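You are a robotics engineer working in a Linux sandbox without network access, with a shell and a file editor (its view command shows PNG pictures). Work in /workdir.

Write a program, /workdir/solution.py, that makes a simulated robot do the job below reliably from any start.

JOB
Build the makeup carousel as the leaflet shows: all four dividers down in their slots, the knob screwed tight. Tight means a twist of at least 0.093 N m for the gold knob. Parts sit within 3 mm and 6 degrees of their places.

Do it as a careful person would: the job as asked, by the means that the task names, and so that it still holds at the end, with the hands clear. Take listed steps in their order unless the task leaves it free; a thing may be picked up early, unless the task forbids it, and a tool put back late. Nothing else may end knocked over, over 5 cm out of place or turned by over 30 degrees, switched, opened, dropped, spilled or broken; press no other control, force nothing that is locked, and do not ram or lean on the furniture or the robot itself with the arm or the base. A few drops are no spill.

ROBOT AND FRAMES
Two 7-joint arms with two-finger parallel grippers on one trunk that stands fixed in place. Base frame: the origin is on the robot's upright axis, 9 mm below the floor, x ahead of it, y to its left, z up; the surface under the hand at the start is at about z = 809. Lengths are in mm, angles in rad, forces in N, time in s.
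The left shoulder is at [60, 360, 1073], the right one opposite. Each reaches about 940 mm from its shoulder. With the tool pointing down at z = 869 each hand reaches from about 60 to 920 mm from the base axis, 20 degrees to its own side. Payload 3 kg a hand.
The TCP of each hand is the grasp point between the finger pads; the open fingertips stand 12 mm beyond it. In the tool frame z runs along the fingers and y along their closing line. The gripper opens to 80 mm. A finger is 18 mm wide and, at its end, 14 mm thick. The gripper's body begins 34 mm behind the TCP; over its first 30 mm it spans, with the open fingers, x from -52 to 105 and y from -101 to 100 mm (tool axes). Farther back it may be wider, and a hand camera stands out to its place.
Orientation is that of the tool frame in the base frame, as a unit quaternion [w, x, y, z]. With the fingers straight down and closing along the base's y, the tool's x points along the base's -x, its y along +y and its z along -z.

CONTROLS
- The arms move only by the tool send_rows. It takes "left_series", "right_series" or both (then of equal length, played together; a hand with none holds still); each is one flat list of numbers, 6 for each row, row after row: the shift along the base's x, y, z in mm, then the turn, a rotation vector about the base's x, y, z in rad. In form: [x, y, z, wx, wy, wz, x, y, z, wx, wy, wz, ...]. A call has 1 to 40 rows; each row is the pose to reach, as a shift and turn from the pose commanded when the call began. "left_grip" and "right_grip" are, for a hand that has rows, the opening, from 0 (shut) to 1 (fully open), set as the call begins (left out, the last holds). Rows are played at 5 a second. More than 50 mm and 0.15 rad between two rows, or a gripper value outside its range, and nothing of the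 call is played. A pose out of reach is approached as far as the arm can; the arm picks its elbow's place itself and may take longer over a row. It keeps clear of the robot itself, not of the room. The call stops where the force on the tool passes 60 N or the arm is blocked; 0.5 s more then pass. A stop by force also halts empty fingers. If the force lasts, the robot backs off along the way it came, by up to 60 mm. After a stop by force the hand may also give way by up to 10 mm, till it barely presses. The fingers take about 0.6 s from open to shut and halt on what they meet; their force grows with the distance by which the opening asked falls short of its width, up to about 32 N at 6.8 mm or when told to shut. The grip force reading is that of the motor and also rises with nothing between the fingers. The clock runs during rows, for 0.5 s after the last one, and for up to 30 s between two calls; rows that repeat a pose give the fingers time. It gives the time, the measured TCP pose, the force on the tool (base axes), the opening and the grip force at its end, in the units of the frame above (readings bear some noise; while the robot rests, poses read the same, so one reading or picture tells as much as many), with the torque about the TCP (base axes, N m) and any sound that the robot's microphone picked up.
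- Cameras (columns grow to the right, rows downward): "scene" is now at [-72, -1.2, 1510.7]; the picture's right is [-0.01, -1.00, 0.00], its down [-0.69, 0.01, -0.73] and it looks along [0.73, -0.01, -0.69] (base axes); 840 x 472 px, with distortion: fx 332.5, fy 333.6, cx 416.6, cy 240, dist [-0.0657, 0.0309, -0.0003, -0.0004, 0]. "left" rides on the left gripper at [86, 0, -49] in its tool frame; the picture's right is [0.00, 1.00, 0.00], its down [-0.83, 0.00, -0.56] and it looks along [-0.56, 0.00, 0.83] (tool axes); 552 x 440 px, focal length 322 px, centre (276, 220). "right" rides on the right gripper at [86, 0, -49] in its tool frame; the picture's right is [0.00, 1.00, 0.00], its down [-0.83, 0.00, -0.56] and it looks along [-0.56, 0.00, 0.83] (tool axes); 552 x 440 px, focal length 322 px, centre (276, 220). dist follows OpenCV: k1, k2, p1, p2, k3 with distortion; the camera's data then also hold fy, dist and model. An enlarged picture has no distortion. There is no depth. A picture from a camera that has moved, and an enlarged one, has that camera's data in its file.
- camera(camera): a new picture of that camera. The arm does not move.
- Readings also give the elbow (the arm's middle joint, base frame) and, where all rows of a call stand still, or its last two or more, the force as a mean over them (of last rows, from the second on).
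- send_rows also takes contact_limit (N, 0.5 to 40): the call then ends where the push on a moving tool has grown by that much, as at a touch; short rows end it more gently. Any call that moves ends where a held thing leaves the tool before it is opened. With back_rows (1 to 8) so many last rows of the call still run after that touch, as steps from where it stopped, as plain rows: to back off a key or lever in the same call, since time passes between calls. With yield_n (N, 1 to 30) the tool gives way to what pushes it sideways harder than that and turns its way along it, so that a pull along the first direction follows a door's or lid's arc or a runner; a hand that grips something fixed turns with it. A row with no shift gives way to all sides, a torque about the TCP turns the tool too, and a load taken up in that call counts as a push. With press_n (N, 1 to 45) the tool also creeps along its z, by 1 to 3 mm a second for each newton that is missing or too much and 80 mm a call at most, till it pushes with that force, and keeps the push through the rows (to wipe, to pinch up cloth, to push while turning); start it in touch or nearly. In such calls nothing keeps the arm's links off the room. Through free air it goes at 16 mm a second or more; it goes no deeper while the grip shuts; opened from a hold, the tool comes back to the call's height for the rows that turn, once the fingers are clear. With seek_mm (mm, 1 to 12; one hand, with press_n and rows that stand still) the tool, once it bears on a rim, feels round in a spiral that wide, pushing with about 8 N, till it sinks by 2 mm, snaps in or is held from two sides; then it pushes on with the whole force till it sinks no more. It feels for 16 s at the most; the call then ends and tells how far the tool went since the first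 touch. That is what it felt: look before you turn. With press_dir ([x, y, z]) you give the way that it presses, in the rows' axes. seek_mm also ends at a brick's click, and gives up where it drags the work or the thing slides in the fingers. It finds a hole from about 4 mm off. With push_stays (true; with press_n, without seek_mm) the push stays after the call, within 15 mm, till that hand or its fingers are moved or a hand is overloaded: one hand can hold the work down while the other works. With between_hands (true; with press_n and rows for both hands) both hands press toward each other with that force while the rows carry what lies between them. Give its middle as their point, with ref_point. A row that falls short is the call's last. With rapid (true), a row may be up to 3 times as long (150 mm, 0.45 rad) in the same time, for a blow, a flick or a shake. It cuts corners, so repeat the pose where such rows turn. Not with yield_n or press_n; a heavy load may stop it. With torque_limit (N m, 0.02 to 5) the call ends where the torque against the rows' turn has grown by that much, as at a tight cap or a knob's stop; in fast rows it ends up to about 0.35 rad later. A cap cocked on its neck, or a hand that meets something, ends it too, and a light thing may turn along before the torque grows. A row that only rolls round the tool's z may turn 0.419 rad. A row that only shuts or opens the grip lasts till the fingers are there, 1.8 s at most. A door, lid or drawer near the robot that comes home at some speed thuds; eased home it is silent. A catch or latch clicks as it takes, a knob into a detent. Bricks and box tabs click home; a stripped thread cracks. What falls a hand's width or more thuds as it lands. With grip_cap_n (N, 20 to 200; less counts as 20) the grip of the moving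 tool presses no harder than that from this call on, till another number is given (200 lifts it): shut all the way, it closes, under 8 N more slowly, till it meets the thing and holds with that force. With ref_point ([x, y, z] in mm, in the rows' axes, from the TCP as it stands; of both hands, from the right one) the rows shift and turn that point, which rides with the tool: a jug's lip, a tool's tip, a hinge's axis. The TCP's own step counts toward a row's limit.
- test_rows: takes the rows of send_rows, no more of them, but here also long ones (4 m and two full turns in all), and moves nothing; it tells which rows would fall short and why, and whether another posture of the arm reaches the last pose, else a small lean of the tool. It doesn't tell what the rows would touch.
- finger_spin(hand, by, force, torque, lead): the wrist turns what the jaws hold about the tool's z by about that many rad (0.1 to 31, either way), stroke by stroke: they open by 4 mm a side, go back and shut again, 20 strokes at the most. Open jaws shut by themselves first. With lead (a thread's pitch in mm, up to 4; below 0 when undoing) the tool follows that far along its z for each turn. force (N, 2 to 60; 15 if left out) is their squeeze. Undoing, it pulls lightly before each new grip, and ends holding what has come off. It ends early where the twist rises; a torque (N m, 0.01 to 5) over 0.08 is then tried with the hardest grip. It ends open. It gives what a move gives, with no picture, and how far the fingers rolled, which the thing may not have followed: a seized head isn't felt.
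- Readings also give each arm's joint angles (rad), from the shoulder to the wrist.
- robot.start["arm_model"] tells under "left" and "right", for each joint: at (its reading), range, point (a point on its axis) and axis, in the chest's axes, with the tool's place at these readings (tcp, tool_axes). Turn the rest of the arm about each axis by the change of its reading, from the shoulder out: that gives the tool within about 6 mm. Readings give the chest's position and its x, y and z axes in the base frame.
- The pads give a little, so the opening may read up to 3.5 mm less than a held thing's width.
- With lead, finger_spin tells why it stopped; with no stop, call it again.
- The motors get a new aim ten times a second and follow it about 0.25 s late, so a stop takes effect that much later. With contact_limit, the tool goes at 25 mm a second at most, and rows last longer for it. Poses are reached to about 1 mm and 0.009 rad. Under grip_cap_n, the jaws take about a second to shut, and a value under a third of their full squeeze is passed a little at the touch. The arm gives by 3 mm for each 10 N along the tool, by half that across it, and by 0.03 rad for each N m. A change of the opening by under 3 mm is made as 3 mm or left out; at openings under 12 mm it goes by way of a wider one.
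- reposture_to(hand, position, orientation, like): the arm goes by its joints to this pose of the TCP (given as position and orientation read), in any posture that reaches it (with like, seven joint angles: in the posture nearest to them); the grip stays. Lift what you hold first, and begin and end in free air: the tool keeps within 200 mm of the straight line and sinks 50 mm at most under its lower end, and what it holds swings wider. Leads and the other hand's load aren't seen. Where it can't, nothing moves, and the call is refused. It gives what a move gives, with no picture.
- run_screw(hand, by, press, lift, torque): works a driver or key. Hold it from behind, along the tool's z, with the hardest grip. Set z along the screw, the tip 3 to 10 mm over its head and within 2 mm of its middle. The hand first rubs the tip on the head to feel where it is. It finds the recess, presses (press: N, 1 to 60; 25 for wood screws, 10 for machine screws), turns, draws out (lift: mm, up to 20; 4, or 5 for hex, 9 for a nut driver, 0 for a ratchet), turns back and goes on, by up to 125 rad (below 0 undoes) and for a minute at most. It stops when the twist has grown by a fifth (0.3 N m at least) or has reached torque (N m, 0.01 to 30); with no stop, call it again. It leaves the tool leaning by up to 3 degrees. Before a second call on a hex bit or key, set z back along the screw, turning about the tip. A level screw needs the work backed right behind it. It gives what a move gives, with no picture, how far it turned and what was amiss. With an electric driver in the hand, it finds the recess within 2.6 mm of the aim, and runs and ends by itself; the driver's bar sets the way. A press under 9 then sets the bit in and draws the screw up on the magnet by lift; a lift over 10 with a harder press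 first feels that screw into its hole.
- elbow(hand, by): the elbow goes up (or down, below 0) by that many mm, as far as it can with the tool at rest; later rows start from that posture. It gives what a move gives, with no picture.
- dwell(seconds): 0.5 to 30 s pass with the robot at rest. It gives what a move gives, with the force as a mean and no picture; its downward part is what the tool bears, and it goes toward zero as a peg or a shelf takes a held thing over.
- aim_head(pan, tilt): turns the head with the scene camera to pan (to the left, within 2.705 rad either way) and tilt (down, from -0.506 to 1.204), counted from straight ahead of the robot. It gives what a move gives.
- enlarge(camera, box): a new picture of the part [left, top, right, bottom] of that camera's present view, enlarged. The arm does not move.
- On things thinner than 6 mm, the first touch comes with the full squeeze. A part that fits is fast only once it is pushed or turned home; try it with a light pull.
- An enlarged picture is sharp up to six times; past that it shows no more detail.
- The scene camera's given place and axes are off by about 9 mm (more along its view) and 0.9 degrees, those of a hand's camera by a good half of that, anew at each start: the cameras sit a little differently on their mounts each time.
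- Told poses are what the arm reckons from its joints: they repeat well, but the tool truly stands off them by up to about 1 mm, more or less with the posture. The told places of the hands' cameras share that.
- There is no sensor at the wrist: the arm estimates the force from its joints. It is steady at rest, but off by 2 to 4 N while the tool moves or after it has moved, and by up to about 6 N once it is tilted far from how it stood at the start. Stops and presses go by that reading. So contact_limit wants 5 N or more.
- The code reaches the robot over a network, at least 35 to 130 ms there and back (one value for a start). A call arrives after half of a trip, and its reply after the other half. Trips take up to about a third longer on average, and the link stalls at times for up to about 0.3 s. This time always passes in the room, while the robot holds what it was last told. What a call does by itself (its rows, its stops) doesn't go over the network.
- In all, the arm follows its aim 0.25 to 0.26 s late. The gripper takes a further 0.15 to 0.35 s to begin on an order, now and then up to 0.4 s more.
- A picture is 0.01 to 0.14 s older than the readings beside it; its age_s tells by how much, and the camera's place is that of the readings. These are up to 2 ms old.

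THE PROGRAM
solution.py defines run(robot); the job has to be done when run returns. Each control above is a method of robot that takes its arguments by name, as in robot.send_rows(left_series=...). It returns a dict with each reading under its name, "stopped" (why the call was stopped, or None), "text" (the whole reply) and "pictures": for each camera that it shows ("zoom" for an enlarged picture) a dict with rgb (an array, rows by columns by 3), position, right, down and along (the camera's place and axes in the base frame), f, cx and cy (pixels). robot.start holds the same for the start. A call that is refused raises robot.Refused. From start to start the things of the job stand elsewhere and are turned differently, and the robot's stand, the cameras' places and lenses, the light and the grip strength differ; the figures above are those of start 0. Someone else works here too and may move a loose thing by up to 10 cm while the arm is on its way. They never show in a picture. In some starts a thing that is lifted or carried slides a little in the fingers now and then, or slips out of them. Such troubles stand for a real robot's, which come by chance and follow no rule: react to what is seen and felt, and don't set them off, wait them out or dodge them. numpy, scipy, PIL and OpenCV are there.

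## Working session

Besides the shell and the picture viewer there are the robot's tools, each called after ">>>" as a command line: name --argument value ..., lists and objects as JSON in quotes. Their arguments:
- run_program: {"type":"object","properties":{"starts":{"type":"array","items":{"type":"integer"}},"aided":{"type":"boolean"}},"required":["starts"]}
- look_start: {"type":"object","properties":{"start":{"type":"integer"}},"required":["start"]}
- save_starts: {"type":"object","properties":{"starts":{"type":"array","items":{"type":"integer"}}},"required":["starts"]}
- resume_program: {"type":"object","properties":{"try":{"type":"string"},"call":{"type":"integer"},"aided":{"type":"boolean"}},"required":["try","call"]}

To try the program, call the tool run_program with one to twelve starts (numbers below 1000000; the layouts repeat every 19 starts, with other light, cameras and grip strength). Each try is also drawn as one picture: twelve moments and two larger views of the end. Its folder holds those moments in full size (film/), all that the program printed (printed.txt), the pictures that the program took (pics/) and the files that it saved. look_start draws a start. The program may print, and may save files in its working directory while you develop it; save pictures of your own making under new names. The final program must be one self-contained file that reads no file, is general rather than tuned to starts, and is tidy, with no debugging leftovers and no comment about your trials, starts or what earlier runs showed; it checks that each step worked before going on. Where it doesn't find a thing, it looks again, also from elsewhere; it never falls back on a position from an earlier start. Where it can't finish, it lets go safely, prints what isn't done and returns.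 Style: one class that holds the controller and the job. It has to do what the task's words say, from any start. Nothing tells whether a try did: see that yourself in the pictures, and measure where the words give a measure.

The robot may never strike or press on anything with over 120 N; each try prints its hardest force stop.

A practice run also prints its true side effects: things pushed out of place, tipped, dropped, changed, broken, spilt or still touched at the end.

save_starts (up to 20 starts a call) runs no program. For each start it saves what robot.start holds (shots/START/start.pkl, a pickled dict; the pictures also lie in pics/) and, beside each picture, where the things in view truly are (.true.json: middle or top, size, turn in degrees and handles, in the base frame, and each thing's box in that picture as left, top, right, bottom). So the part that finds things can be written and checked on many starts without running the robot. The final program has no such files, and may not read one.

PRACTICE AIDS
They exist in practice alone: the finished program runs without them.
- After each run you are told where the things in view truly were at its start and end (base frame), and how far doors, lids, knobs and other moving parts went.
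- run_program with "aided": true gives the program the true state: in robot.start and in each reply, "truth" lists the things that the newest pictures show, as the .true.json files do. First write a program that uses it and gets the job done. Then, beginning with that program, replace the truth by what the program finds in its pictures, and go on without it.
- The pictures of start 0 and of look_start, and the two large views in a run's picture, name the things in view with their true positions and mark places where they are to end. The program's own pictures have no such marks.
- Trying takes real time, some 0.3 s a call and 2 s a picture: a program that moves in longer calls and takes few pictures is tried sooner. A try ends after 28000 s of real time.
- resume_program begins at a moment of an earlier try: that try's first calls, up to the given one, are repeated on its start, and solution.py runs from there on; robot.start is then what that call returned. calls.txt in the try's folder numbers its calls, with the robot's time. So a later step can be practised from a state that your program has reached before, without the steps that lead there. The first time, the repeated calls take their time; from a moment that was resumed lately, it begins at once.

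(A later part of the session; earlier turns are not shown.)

```bash
cd /workdir && ls -la . dev runs
```

```text
.:
total 72
drwxr-xr-x  7 agent agent  4096 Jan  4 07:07 .
drwxr-xr-x 22 root  root   4096 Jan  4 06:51 ..
drwxr-xr-x  2 agent agent  4096 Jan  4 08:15 dev
drwxr-xr-x  2 agent agent  4096 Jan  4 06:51 pics
drwxr-xr-x 13 agent agent  4096 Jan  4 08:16 runs
drwxr-xr-x 22 agent agent  4096 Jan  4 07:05 shots
-rw-r--r--  1 agent agent 35809 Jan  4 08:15 solution.py
drwxr-xr-x  3 agent agent  4096 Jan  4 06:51 start0

dev:
total 31404
drwxr-xr-x 2 agent agent     4096 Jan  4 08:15 .
drwxr-xr-x 7 agent agent     4096 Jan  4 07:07 ..
-rw-r--r-- 1 agent agent     2660 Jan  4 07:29 base.py
-rw-r--r-- 1 agent agent     2811 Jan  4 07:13 cal.py
-rw-r--r-- 1 agent agent      729 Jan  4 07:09 mont.py
-rw-r--r-- 1 agent agent    13980 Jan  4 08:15 p1_head.py
-rw-r--r-- 1 agent agent    16849 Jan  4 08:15 p2_see.py
-rw-r--r-- 1 agent agent     2828 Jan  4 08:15 p3_arm.py
-rw-r--r-- 1 agent agent 32084417 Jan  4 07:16 parts0.pkl
-rw-r--r-- 1 agent agent     2218 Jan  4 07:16 prof.py
-rw-r--r-- 1 agent agent     1010 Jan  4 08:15 rec.py

runs:
total 52
drwxr-xr-x 13 agent agent 4096 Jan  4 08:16 .
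drwxr-xr-x  7 agent agent 4096 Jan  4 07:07 ..
drwxr-xr-x  4 agent agent 4096 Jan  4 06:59 001_start0
drwxr-xr-x  4 agent agent 4096 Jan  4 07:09 003_start0
drwxr-xr-x  4 agent agent 4096 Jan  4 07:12 004_start0
drwxr-xr-x  4 agent agent 4096 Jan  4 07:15 005_start0
drwxr-xr-x  4 agent agent 4096 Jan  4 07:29 006_start0
drwxr-xr-x  4 agent agent 4096 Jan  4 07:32 007_start0
drwxr-xr-x  4 agent agent 4096 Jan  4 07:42 008_start0
drwxr-xr-x  4 agent agent 4096 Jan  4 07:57 009_start0
drwxr-xr-x  4 agent agent 4096 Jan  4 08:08 010_start0
drwxr-xr-x  4 agent agent 4096 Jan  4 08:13 011_start0
drwxr-xr-x  4 agent agent 4096 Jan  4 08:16 012_start0
```

```bash
cd /workdir && cat dev/p1_head.py
```

```text
"""Builds the makeup carousel: bearing, large tray, four dividers, spacer, small tray, plate, knob.

Lengths are in mm, angles in rad, poses are 4 x 4 matrices. A part's frame has its origin in the
middle of its underside and z up. The kit's shapes are given at nominal size; its true size and all
places are measured by fitting the shapes' edges to the pictures.
"""
import itertools
from types import SimpleNamespace

import cv2
import numpy as np
from scipy.optimize import least_squares
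from scipy.spatial.transform import Rotation

PI = np.pi
SIDE = {"left": 1, "right": -1}
OTHER = {"left": "right", "right": "left"}

# Round parts: half of the cross-section as (radius, height), and the circles that show as edges.
PROFILE = {
    "foot": [(0, 0), (57.5, 0), (57.5, 9.7), (54.5, 12.6), (6.6, 12.6), (6.6, 150.4), (4.7, 152.3),
             (3.7, 152.3), (3.7, 162.5), (2.8, 163.6), (0, 163.6)],
    "bearing": [(7.2, 0), (23.1, 0), (23.1, 8.2), (22.2, 8.8), (8.7, 8.8), (7.2, 7.3)],
    "large tray": [(7.2, 0), (76.6, 0), (76.6, 26.4), (73.2, 26.4), (73.2, 3), (13.4, 3), (13.4, 46.7),
                   (12.7, 47.4), (8, 47.4), (7.2, 46.7)],
    "spacer": [(7.2, 0), (11.5, 0), (11.5, 38.4), (8.7, 38.6), (7.2, 37.1)],
    "small tray": [(7.2, 0), (53.8, 0), (53.8, 19.1), (50.2, 19.1), (50.2, 3), (13.4, 3), (13.4, 26.4),
                   (12.7, 27.1), (8, 27.1), (7.2, 26.4)],
    "plate": [(7.2, 0), (49.8, 0), (49.8, 3.6), (13.4, 3.8), (13.4, 15.1), (8, 15.4), (7.2, 14.5)],
    "knob": [(4, 0), (10.5, 0), (10.5, 15.4), (15.4, 15.4), (15.4, 26.8), (10.5, 30.7), (0, 30.7),
             (0, 12), (4, 12)],
}
CIRCLES = {
    "foot": [(57.5, 9.7), (57.5, 0.5), (2.8, 163.6)],
    "bearing": [(23.1, 8.2), (23.1, 5.3), (7.2, 7.3)],
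    "large tray": [(76.6, 26.4), (73.2, 26), (76.6, 0.5), (13.4, 46.7), (7.2, 46.7)],
    "spacer": [(11.5, 38.4), (7.2, 37.1), (11.5, 0.2), (7.2, 0.2)],
    "small tray": [(53.8, 19.1), (50.2, 18.8), (53.8, 0.5), (13.4, 26.4), (7.2, 26.4)],
    "plate": [(49.8, 3.6), (49.8, 0.3), (13.4, 15.1), (7.2, 14.5)],
    "knob": [(15.4, 26.8), (10.5, 30.7), (15.4, 15.4), (10.5, 0.2), (4, 0.2)],
}
COLOUR = {"foot": "white", "bearing": "grey", "large tray": "white", "spacer": "gold", "small tray": "white",
          "plate": "pink", "knob": "gold", "divider": "pink", "board": "slate"}
HEIGHT = {kind: max(z for _, z in profile) for kind, profile in PROFILE.items()}
RINGS = ["bearing", "large tray", "spacer", "small tray", "plate"]
# Height of each part's underside over the foot's underside in the finished carousel.
SEAT = {"bearing": 12.6, "large tray": 21.4, "divider": 25.5, "spacer": 69.2, "small tray": 107.9,
        "plate": 135.0, "knob": 152.3}
DIVIDER = [(-28, 0), (28, 0), (29, 2), (29, 36), (24, 44), (-24, 44), (-29, 36), (-29, 2)]  # x, z
SLOT_RADIUS = 43.3
BOARD = (113, 412, 7.5)  # half depth, half length, thickness
STANDS = [(-57.5 + 46 * i, 335) for i in range(4)]  # on the board, which carries them

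# The hand in its tool frame, as boxes (x from, x to, y from, y to, z from, z to).
HAND_BOXES = [(-15, 15, -98, 98, -44, -34), (-21, 21, -104, 104, -100, -44), (-52, -29, -20, 20, -80, -37),
              (76, 106, -13, 13, -72, -38), (62, 78, -7, 7, -78, -60), (48, 62, -7, 7, -84, -67),
              (21, 48, -7, 7, -96, -73)]
FINGER_BOXES = [(-8.7, 8.7, 0, 14.3, -5.5, 12.4), (-10, 10, 8.5, 21, -19, -5.5), (-11, 11, 12, 27, -34, -19)]
FINGER_EDGES = [((6.4, 41, 11.4), (6.4, 52, 11.4)), ((8.75, 49.5, -5), (8.75, 49.5, 8.5)),
                ((8.75, 54.3, -5), (8.75, 54.3, 8.5)), ((8, 48.5, -5.5), (-8, 48.5, -5.5)),
                ((-8.6, 40.5, -5.5), (-8.6, 47.5, -5.5)), ((-8.7, 40, -5), (-8.7, 40, 0.5))]
SHOULDER = (60, 360, 1073)
UPPER_ARM, FOREARM, WRIST_OFFSET, WRIST_BACK = 326.6, 392.8, 88, 207


class CarouselBuilder:
    """The controller of the arms and cameras, and the job."""

    def __init__(self, robot):
        self.robot = robot
        self.state = dict(robot.start)
        self.scale = 1.0
        self.shapes = {kind: self.make_shape(kind) for kind in [*COLOUR, "ribs", "holes", "fingers"]}
        self.camera_error = {camera: np.eye(4) for camera in ("left", "right", "scene")}
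        self.tint = {camera: np.zeros(2) for camera in self.camera_error}
        self.mount = {}
        self.parts = []
        self.board = None
        self.foot = None
        self.rest = {}
        self.done = []

    # ---------------------------------------------------------------- geometry

    @staticmethod
    def shift(x=0.0, y=0.0, z=0.0):
        pose = np.eye(4)
        pose[:3, 3] = x, y, z
        return pose

    @staticmethod
    def turn(x=0.0, y=0.0, z=0.0):
        pose = np.eye(4)
        pose[:3, :3] = cv2.Rodrigues(np.array([x, y, z], float))[0]
        return pose

    @staticmethod
    def rotvec(pose):
        return Rotation.from_matrix(pose[:3, :3]).as_rotvec()

    @staticmethod
    def outward(pose, points):
        """Points given in a pose's frame, in the frame that the pose is given in."""
        return np.asarray(points) @ pose[:3, :3].T + pose[:3, 3]

    @staticmethod
    def inward(pose, points):
        return (np.asarray(points) - pose[:3, 3]) @ pose[:3, :3]

    @staticmethod
    def unit(vectors):
        return vectors / (np.linalg.norm(vectors, axis=-1, keepdims=True) + 1e-12)

    @staticmethod
    def wrap(angle, period=2 * PI):
        return (angle + period / 2) % period - period / 2

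    @staticmethod
    def grid(*axes):
        return np.stack(np.meshgrid(*axes, indexing="ij"), -1).reshape(-1, len(axes)).astype(float)

    @staticmethod
    def around(count):
        return np.arange(count) * 2 * PI / count

    def swing(self, axis):
        """The least turn that takes straight up to this axis."""
        sideways = np.array([-axis[1], axis[0] + 1e-9, 0])
        return self.turn(*self.unit(sideways) * np.arccos(np.clip(axis[2], -1, 1)))

    def yaw(self, pose):
        level = self.swing(pose[:3, 2]).T @ pose
        return np.arctan2(level[1, 0], level[0, 0])

    def tool(self, yaw=0.0, lean=0.0):
        """Fingers down, the camera looking toward yaw; a lean above 0 lowers the camera's side."""
        return self.turn(z=yaw) @ self.turn(y=PI - lean)

    def apart(self, a, b):
        """Distance and angle between two poses."""
        return np.linalg.norm(a[:3, 3] - b[:3, 3]), np.linalg.norm(self.rotvec(a[:3, :3].T @ b[:3, :3]))

    # ---------------------------------------------------------------- shapes

    def along_lines(self, lines, spacing):
        """Points with their tangents, as rows of six numbers."""
        rows = [np.zeros((0, 6))]
        for a, b in np.array(lines, float).reshape(-1, 2, 3):
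            count = max(1, round(np.linalg.norm(b - a) / spacing))
            points = a + np.outer((np.arange(count) + 0.5) / count, b - a)
            rows.append(np.c_[points, np.tile(self.unit(b - a), (count, 1))])
        return np.vstack(rows)

    def along_circle(self, radius, z, x=0.0, y=0.0):
        angle = self.around(int(14 + 0.8 * radius))
        cos, sin = np.cos(angle), np.sin(angle)
        return np.c_[x + radius * cos, y + radius * sin, z + 0 * cos, -sin, cos, 0 * cos]

    def make_shape(self, kind):
        """A thing's sharp edges, its round walls, points on its skin, and what it fills."""
        shape = SimpleNamespace(walls=[], skin=np.zeros((0, 3)), section=None, boxes=[])
        if kind in PROFILE:
            profile = np.array(PROFILE[kind])
            sides = list(zip(profile, np.roll(profile, -1, 0)))
            shape.edges = np.vstack([self.along_circle(*circle) for circle in CIRCLES[kind]])
            shape.walls = [(a[0], a[1], b[1]) for a, b in sides if a[0] == b[0] and b[1] > a[1] + 5]
            rings = self.along_lines([((*a, 0), (*b, 0)) for a, b in sides if a[0] + b[0] > 0], 4)
            shape.skin = np.array([(r * np.cos(a), r * np.sin(a), z) for r, z in rings[:, :2]
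                                   for a in self.around(int(4 + 1.4 * r))])
            section = cv2.fillPoly(np.zeros((700, 340), np.uint8), [np.rint(profile * 4 + (0, 4)).astype(np.int32)], 1)
            shape.section = cv2.erode(section, np.ones((5, 5), np.uint8)) > 0
        elif kind == "divider":
            corners = list(zip(DIVIDER, DIVIDER[1:] + DIVIDER[:1]))
            shape.edges = self.along_lines([((a[0], y, a[1]), (b[0], y, b[1])) for a, b in corners
                                            for y in (-1.3, 1.3)], 2.5)
            shape.skin = self.grid(np.linspace(-26, 26, 13), (-1.5, 1.5), np.linspace(2, 41, 10))
            shape.boxes = [(-28.7, 28.7, -1.1, 1.1, 0.3, 36), (-24, 24, -1.1, 1.1, 36, 43.7)]
        elif kind == "ribs":
            lines = [line for end, root, top in ((66.5, 73, 25.5), (18.7, 13.4, 36.5)) for y in (-4.9, -2, 2, 4.9)
                     for line in (((end, y, 6), (end, y, top)), ((end, y, top), (root, y, top)))]
            shape.edges = np.vstack([self.along_lines(self.outward(self.turn(z=a), lines), 2) for a in self.around(4)])
            shape.section = self.make_shape("large tray").section
            for a, y, (near, far, top) in itertools.product(self.around(4), (-3.45, 3.45),
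                                                            ((66.8, 74, 26), (12, 18.4, 37))):
                ends = self.outward(self.turn(z=a), [(near, y - 1.2, 0), (far, y + 1.2, top)])
                shape.boxes.append(np.sort(ends, 0).T.ravel())
        elif kind == "holes":
            shape.edges = np.vstack([self.along_circle(10.6, 3.6, 32.7 * np.cos(a), 32.7 * np.sin(a))
                                     for a in self.around(6)])
        elif kind == "board":
            x, y, _ = BOARD
            corners = [(-x, -y, 0), (x, -y, 0), (x, y, 0), (-x, y, 0)]
            shape.edges = self.along_lines(list(zip(corners, corners[1:] + corners[:1])), 16)
            shape.skin = self.grid((12 - x, -60, x - 12), np.linspace(12 - y, y - 12, 16), [0])
        else:
            shape.edges = self.along_lines([FINGER_EDGES, np.multiply(FINGER_EDGES, (1, -1, 1))], 1.5)
        return shape

    def size(self, kind):
        return 1.0 if kind == "fingers" else self.scale

    def skin(self, kind, pose):
        return self.outward(pose, self.shapes[kind].skin * self.scale)

    def middle(self, kind, pose):
        return self.outward(pose, (0, 0, HEIGHT.get(kind, 44) * self.scale / 2))

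    def radius(self, kind):
        """Radius of a ball round a part's middle that holds it."""
        return np.linalg.norm(self.skin(kind, np.eye(4)) - self.middle(kind, np.eye(4)), axis=1).max()

    @staticmethod
    def box_distance(boxes, points):
        """Distance from each point to the nearest box; below 0 inside."""
        nearest = np.full(points.shape[:-1], np.inf)
        for box in np.asarray(boxes, float):
            beyond = np.maximum(box[::2] - points, points - box[1::2])
            inside = np.minimum(beyond.max(-1), 0)
            nearest = np.minimum(nearest, np.linalg.norm(np.maximum(beyond, 0), axis=-1) + inside)
        return nearest

    @staticmethod
    def boxes_hide(boxes, points, eye):
        boxes = np.array(boxes, float).reshape(-1, 1, 3, 2)
        crossings = np.sort((boxes - points[..., None]) / (eye - points + 1e-9)[..., None], -1)
        return (np.maximum(crossings[..., 0].max(-1), 0) < np.minimum(crossings[..., 1].min(-1), 0.7)).any(0)

    def hides(self, kind, points, eye):
        """Which points a shape hides from an eye; all in the shape's own frame."""
        shape = self.shapes[kind]
        hidden = self.boxes_hide(shape.boxes, points, eye)
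        if shape.section is not None:
            rays = points[:, None] + self.unit(eye - points)[:, None] * np.r_[1:8, 8:190:2.5][:, None]
            rows = np.clip(rays[..., 2] * 4 + 4.5, 0, 699).astype(int)
            columns = np.clip(np.hypot(rays[..., 0], rays[..., 1]) * 4 + 0.5, 0, 339).astype(int)
            hidden |= shape.section[rows, columns].any(1)
        return hidden

    @staticmethod
    def finger_boxes(opening):
        boxes = np.add(FINGER_BOXES, (0, 0, opening / 2, opening / 2, 0, 0))
        return np.vstack([boxes, boxes[:, [0, 1, 3, 2, 4, 5]] * (1, 1, -1, -1, 1, 1)])

    def covered(self, points, picture, cover):
        """Which points lie behind the hands or the given parts in a picture."""
        eye = picture.pose[:3, 3]
        hidden = np.zeros(len(points), bool)
        for pose, opening in picture.hands.values():
            boxes = [*HAND_BOXES, *self.finger_boxes(opening), (-45, 45, -45, 45, -270, -100)]
            hidden |= self.boxes_hide(boxes, self.inward(pose, points), self.inward(pose, eye))
        for part in cover:
            pose = picture.hands[part.hand][0] @ part.grip if part.hand else part.pose
            hidden |= self.hides(part.kind, self.inward(pose, points) / self.scale, self.inward(pose, eye) / self.scale)
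        return hidden

    def appearance(self, kind, pose, picture, cover=None):
        """Edge points, their tangents and skin points that a picture should show of a thing at a pose."""
        shape, size = self.shapes[kind], self.size(kind)
        eye = self.inward(pose, picture.pose[:3, 3]) / size
        bearing, off_axis = np.arctan2(eye[1], eye[0]), np.hypot(eye[0], eye[1])
        flanks = [[(r * np.cos(a), r * np.sin(a), z) for z in heights] for r, *heights in shape.walls
                  if off_axis > 1.3 * r for a in bearing + np.arccos(r / off_axis) * np.array([-1, 1])]
        edges = np.vstack([shape.edges, self.along_lines(flanks, 3)])
        local = np.vstack([edges[:, :3], shape.skin[::1 + len(shape.skin) // 70]])
        points = self.outward(pose, local * size)
        shown = ~self.hides(kind, local, eye)
        if cover is not None:
            shown &= ~self.covered(points, picture, cover)
        count = len(edges)
        return points[:count][shown[:count]], edges[shown[:count], 3:] @ pose[:3, :3].T, points[count:][shown[count:]]
```

```bash
cd /workdir && cat dev/p2_see.py
```

```text
    # ---------------------------------------------------------------- pictures

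    def picture(self, camera, data):
        told = self.shift(*data["position"])
        told[:3, :3] = Rotation.from_matrix(np.c_[data["right"], data["down"], data["along"]]).as_matrix()
        hands = {hand: (self.pose(hand), self.opening(hand)) for hand in SIDE}
        if camera in self.mount:
            hands[camera] = (told @ np.linalg.inv(self.mount[camera]), self.opening(camera))
        return SimpleNamespace(camera=camera, rgb=np.asarray(data["rgb"], np.uint8), f=data["f"], told=told,
                               centre=np.array([data["cx"], data["cy"]]), pose=told @ self.camera_error[camera],
                               hands=hands, cache={})

    def look(self, camera, point, radius):
        """An enlarged picture of a ball round a point."""
        lens = self.robot.start["pictures"][camera]
        pose = self.picture(camera, lens).told if camera == "scene" else self.pose(camera) @ self.mount[camera]
        local = self.inward(pose @ self.camera_error[camera], point)
        depth = max(local[2], 30)
        flat = local[:2] / depth
        k1, k2 = lens.get("dist", (0, 0))[:2]
        centre = flat * (1 + k1 * (flat @ flat) + k2 * (flat @ flat) ** 2) * lens["f"] + (lens["cx"], lens["cy"])
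        whole = np.array(lens["rgb"].shape[1::-1])
        half = whole * np.clip(lens["f"] * radius / depth * np.hypot(1, flat[1]) / whole[1], 1 / 12, 1 / 2)
        centre = np.clip(centre, half, whole - half)
        box = [int(round(edge)) for edge in (*(centre - half), *(centre + half))]
        if half[1] > 0.46 * whole[1] and camera != "scene":
            return self.picture(camera, self.robot.camera(camera=camera)["pictures"][camera])
        return self.picture(camera, self.robot.enlarge(camera=camera, box=box)["pictures"]["zoom"])

    def project(self, picture, points):
        local = self.inward(picture.pose, points)
        return local[..., :2] / np.maximum(local[..., 2:], 1) * picture.f + picture.centre - 0.5

    def normals(self, picture, points, tangents):
        along = self.unit(self.project(picture, points + 0.1 * tangents) - self.project(picture, points))
        return along[:, ::-1] * (1, -1)

    def pixel_size(self, picture, point):
        return max(self.inward(picture.pose, point)[2], 50) / picture.f

    @staticmethod
    def tones(picture, blur):
        """The picture, blurred, on a scale that makes edges in the shade count too."""
        return cv2.GaussianBlur(np.log(picture.rgb.astype(np.float32) + 30), (0, 0), blur)

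    def colour_match(self, picture, rgb, colour):
        """How well pixels go with one of the kit's colours, from 0 to 1."""
        red, green, blue = np.moveaxis(np.log(rgb.astype(np.float32) + 6), -1, 0)
        warm, cold = red - green - self.tint[picture.camera][0], blue - green - self.tint[picture.camera][1]
        light = green - np.log(np.median(picture.rgb[::8, ::8, 1]) + 6.0)
        margins = {"gold": (-cold - 0.55, warm + 0.05), "pink": (warm - 0.33, warm + cold - 0.27),
                   "white": (0.25 - abs(warm), 0.4 - abs(cold + 0.2), light + 0.6),
                   "grey": (0.3 - abs(warm), 0.4 - abs(cold + 0.2)),
                   "slate": (0.3 - abs(warm), cold + 0.12, 0.2 - light)}[colour]
        return np.clip(0.5 + np.min(margins, 0) / 0.2, 0, 1).astype(np.float32)

    def evidence(self, picture, kind, point, step):
        """Maps of edges in eight directions, spread by about a step, and of the kind's colour."""
        shrink = 0.8 ** max(0, round(np.log(2 * self.pixel_size(picture, point) / step) / np.log(0.8)))
        key = shrink, COLOUR.get(kind)
        if key not in picture.cache:
            tones, rgb = (cv2.resize(image, None, fx=shrink, fy=shrink, interpolation=cv2.INTER_AREA)
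                          for image in (self.tones(picture, 0.8), cv2.blur(picture.rgb, (3, 3))))
            dx, dy = cv2.Sobel(tones, -1, 1, 0, scale=1 / 8), cv2.Sobel(tones, -1, 0, 1, scale=1 / 8)
            xx, xy, yy = (dx * dx).sum(2), (dx * dy).sum(2), (dy * dy).sum(2)
            power = xx + yy + 1e-9
            strength = np.sqrt(power / (power + 0.03 ** 2 + 8 * np.percentile(power, 40)))
            maps = []
            for angle in self.around(8):
                agreement = ((xx - yy) * float(np.cos(angle)) + 2 * xy * float(np.sin(angle))) / power
                response = strength * np.clip((agreement - 0.55) / 0.35, 0, 1)
                maps.append(0.3 * response + 0.7 * cv2.dilate(response, np.ones((3, 3), np.uint8)))
            maps.append(self.colour_match(picture, rgb, COLOUR.get(kind, "grey")))
            picture.cache[key] = np.pad(np.array(maps), ((0, 0), (1, 1), (1, 1)), constant_values=-1e-6)
        return picture.cache[key], shrink

    def scores(self, kind, pose, offsets, pictures, step, cover=None):
        """How well the pictures bear out a thing at a pose moved by each of the offsets, from 0 to 1."""
        found, seen = np.zeros((2, 2, len(offsets)))
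        expected = np.zeros((2, 1))
        for picture in pictures:
            points, tangents, skin = self.appearance(kind, pose, picture, cover)
            maps, shrink = self.evidence(picture, kind, pose[:3, 3], step)
            normals = self.normals(picture, points, tangents)
            layer = np.r_[np.rint(np.arctan2(normals[:, 1], normals[:, 0]) * 8 / PI) % 8, np.full(len(skin), 8)]
            local = self.inward(picture.pose, np.vstack([points, skin])).T.astype(np.float32)
            x, y, z = local[:, None] + (offsets @ picture.pose[:3, :3]).T.astype(np.float32)[..., None]
            gain = float(picture.f * shrink) / np.maximum(z, 1)
            columns = np.clip(x * gain + float(picture.centre[0] * shrink + 1), 0, maps.shape[2] - 1).astype(np.int32)
            rows = np.clip(y * gain + float(picture.centre[1] * shrink + 1), 0, maps.shape[1] - 1).astype(np.int32)
            values = maps.take((layer.astype(np.int32) * maps.shape[1] + rows) * maps.shape[2] + columns)
            for i, some in enumerate((values[:, :len(points)], values[:, len(points):])):
                found[i] += some.sum(1)
                seen[i] += (some >= 0).sum(1)
                expected[i] += some.shape[1] / len(pictures)
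        edges, colour = found / np.maximum(seen, np.maximum(0.6 * expected, [[12], [2]]))
        return edges * (0.25 + 0.75 * np.minimum(colour / 0.85, 1)) if kind in COLOUR else edges

    def score(self, kind, pose, pictures, cover=()):
        return self.scores(kind, pose, np.zeros((1, 3)), pictures, 1.0, cover)[0]

    def search(self, kind, poses, spread, pictures, step, count=1, cover=None):
        """The best distinct poses within a spread, along the board's axes, of the given ones."""
        axes = np.eye(3) if self.board is None else self.board[:3, :3]
        ranges = [np.arange(-(reach // step), reach // step + 1) * step for reach in spread]
        pieces = [np.array_split(values, 1 + len(values) // 40) for values in ranges]
        hits = []
        for tile in itertools.product(*pieces):
            offsets = self.grid(*tile) @ axes.T
            centre = offsets.mean(0)
            for pose in poses:
                scores = self.scores(kind, self.shift(*centre) @ pose, offsets - centre, pictures, step, cover)
                hits.append((scores.max(), self.shift(*offsets[scores.argmax()]) @ pose))
        best = []
        for _, pose in sorted(hits, key=lambda hit: -hit[0]):
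            if len(best) < count and all(np.any(np.greater(self.apart(pose, kept), (3 * step, 0.4))) for kept in best):
                best.append(pose)
        return best

    def edge_errors(self, picture, tones, points, tangents, reach):
        """For each point: the way across its edge, how far that way the picture has the edge, and a weight."""
        pixels, normals = self.project(picture, points), self.normals(picture, points, tangents)
        steps = np.linspace(-reach, reach, 17)
        across = pixels[:, None] + normals[:, None] * steps[:, None]
        sideways = normals[:, None, ::-1] * (-1, 1) * max(1.0, reach / 6)
        strips = sum(cv2.remap(tones, (across + k * sideways).astype(np.float32), None, cv2.INTER_CUBIC,
                               borderMode=cv2.BORDER_REPLICATE) for k in (-1, 0, 1)) / 3
        slope = np.linalg.norm(strips[:, 2:] - strips[:, :-2], axis=2)
        before, here, after = slope[:, :-2], slope[:, 1:-1], slope[:, 2:]
        merit = here / (here + 0.12) * ((here > before) & (here >= after)) * np.exp(-2 * (steps[2:-2] / reach) ** 2)
        best = np.arange(len(points)), merit.argmax(1)
        fine = (after - before)[best] / (2 * (2 * here - before - after)[best] + 1e-6)
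        errors = steps[2:-2][best[1]] + np.clip(fine, -0.5, 0.5) * reach / 8
        local = self.inward(picture.pose, points)
        depth = np.maximum(local[:, 2], 1)
        ways = np.c_[normals, -(normals * local[:, :2]).sum(1) / depth] @ picture.pose[:3, :3].T
        inside = ((pixels > 2) & (pixels < np.array(tones.shape[1::-1]) - 3)).all(1)
        return ways, errors * depth / picture.f, merit[best] * inside

    def fit(self, kind, pose, pictures, freedom, cover=(), frame=None, first=4.0, sizing=0.0):
        """Draws a pose onto the edges in the pictures.

        freedom holds the likely errors along and about the axes of frame (the base's axes at the
        thing if left out), first the widest search for an edge; sizing frees the kit's scale too.
        """
        frame = self.shift(*pose[:3, 3]) if frame is None else frame
        start, start_scale = np.linalg.inv(frame) @ pose, self.scale
        freedom, change = np.r_[freedom, sizing], np.zeros(7)
        for reach in [reach for reach in (16, 8, 4, 2.5, 1.5, 0.9) if reach <= first]:
            grain = [self.pixel_size(picture, pose[:3, 3]) for picture in pictures]
            tones = [self.tones(picture, max(0.7, reach / size / 9)) for picture, size in zip(pictures, grain)]
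            for _ in range(2):
                rows = [np.zeros((0, 9))]
                pivot = self.outward(frame, (change * freedom)[:3])
                for picture, image, size in zip(pictures, tones, grain):
                    points, tangents, _ = self.appearance(kind, pose, picture, cover)
                    if len(points):
                        ways, errors, weights = self.edge_errors(picture, image, points, tangents, max(3, reach / size))
                        weights *= (0.3 if picture.camera == "scene" else 1) / (0.4 ** 2 + size ** 2)
                        rows.append(np.c_[ways @ frame[:3, :3], np.cross(points - pivot, ways) @ frame[:3, :3],
                                          (ways * (points - pose[:3, 3])).sum(1), errors, weights])
                rows = np.vstack(rows)
                slopes, errors, step = rows[:, :7] * freedom, rows[:, 7], np.zeros(7)
                for width in (reach, reach / 2, reach / 4, reach / 4):
                    weighted = slopes.T * rows[:, 8] / (1 + ((errors - slopes @ step) / width) ** 2)
                    step = np.linalg.solve(weighted @ slopes + np.eye(7), weighted @ errors - change)
                change += step
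                moved = change * freedom
                pose = frame @ self.shift(*moved[:3]) @ self.turn(*moved[3:6]) @ start
                self.scale = start_scale * (1 + moved[6])
        return pose

    def best_fit(self, kind, guesses, pictures, freedom, cover=(), **how):
        """The score and pose of the guess that fits best."""
        poses = [self.fit(kind, guess, pictures, freedom, cover, **how) for guess in guesses]
        return max(((self.score(kind, pose, pictures, cover), pose) for pose in poses), key=lambda hit: hit[0])

    def fit_turn(self, pattern, pose, period, pictures, cover=()):
        """Turns a round part's pose about its axis till its pattern of ribs or holes fits."""
        poses = [pose @ self.turn(z=angle) for angle in np.arange(-period / 2, period / 2, 0.01)]
        scores = [self.scores(pattern, turned, np.zeros((1, 3)), pictures, 0.5, cover)[0] for turned in poses]
        pose = poses[np.argmax(np.roll(scores, 1) + 2 * np.array(scores) + np.roll(scores, -1))]
        return self.fit(pattern, pose, pictures, (0, 0, 0, 0, 0, 0.01), cover, pose, first=0.9)

    # ---------------------------------------------------------------- calibration

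    def gaze_point(self):
        """Where the head looks, at about the height of a counter."""
        lens = self.robot.start["pictures"]["scene"]
        eye, along = np.array(lens["position"]), np.array(lens["along"])
        return eye + along * (810 - eye[2]) / along[2]

    def calibration_pictures(self):
        gaze = self.gaze_point()
        pictures = [self.picture(hand, self.robot.start["pictures"][hand]) for hand in SIDE]
        for x, y, z, yaw, lean in ((520, 190, 1130, 0.3, 0.25), (580, 300, 1210, 0.6, 0.15),
                                   (500, 350, 1090, 0.9, 0.4), (410, 300, 1110, 0.3, 0.25)):
            self.follow({hand: [self.shift(x, side * y + gaze[1] / 2, z) @ self.tool(-side * yaw, lean)]
                         for hand, side in SIDE.items()})
            pictures += [self.picture(hand, self.robot.camera(camera=hand)["pictures"][hand]) for hand in SIDE]
        return pictures + [self.look("scene", gaze + (100, y, 30), 190) for y in (-200, 200)]

    def matched_rays(self, pictures):
        """Pairs of pictures, and rays in their cameras' frames, that show the same spot."""
        sift = cv2.SIFT_create(1200, contrastThreshold=0.015, enable_precise_upscale=True)
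        features = []
        for picture in pictures:
            grey = cv2.cvtColor(picture.rgb, cv2.COLOR_RGB2GRAY)
            spots, looks = sift.detectAndCompute(grey if picture.camera == "scene" else grey[:320], None)
            flat = (np.array([spot.pt for spot in spots]) + 0.5 - picture.centre) / picture.f
            features.append((self.unit(np.c_[flat, np.ones(len(flat))]), looks))
        pairs, rays = [], []
        for a, b in itertools.combinations(range(len(pictures)), 2):
            for match, second in cv2.BFMatcher().knnMatch(features[a][1], features[b][1], k=2):
                if match.distance < 0.7 * second.distance and not pictures[a].camera == pictures[b].camera == "scene":
                    pairs.append((a, b))
                    rays.append((features[a][0][match.queryIdx], features[b][0][match.trainIdx]))
        return np.array(pairs), np.array(rays)

    def place_camera(self, hand, pictures):
        """Shifts a hand's camera to where it sees the open fingers as they are."""
        seat = self.mount[hand] @ self.camera_error[hand]
        views = [SimpleNamespace(**{**vars(picture), "pose": seat}) for picture in pictures if picture.camera == hand]
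        guesses = self.search("fingers", [np.eye(4)], (16, 14, 16), views, 1.3)
        _, fingers = self.best_fit("fingers", guesses, views, (5, 5, 5, 0, 0, 0), None, first=2.5)
        self.camera_error[hand] = np.linalg.inv(fingers @ self.mount[hand]) @ seat

    def calibrate(self, pictures):
        """Finds how the three cameras sit on their mounts."""
        for hand in SIDE:
            mount = np.mean([np.linalg.inv(p.hands[hand][0]) @ p.told for p in pictures if p.camera == hand], 0)
            self.mount[hand] = self.shift(*mount[:3, 3]) @ self.turn(*self.rotvec(mount))
            self.place_camera(hand, pictures)
        pairs, rays = self.matched_rays(pictures)
        placed = dict(self.camera_error)

        def misses(values, kept):
            for hand, angles in zip(SIDE, values[:6].reshape(2, 3) * 0.01):
                about_fingers = np.linalg.inv(self.mount[hand]) @ self.turn(*angles) @ self.mount[hand]
                self.camera_error[hand] = about_fingers @ placed[hand]
            self.camera_error["scene"] = self.shift(*values[6:9] * 10) @ self.turn(*values[9:] * 0.015)
            poses = np.array([p.told @ self.camera_error[p.camera] for p in pictures])[pairs[kept]]
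            a, b = np.einsum("nkij,nkj->kni", poses[..., :3, :3], rays[kept])
            baseline = poses[:, 0, :3, 3] - poses[:, 1, :3, 3]
            planes = np.cross(baseline, a), np.cross(baseline, b)
            return np.r_[1000 * (planes[0] * b).sum(1) / np.linalg.norm(np.hstack(planes), axis=1), values]

        values, everything = np.zeros(12), np.ones(len(pairs), bool)
        for limit in (50, 8, 2.5):
            kept = abs(misses(values, everything)[:-12]) < limit
            values = least_squares(misses, values, args=(kept,), loss="soft_l1", f_scale=limit / 8).x
        misses(values, everything)
        for hand in SIDE:
            self.place_camera(hand, pictures)
        for picture in pictures:
            picture.pose = picture.told @ self.camera_error[picture.camera]
```

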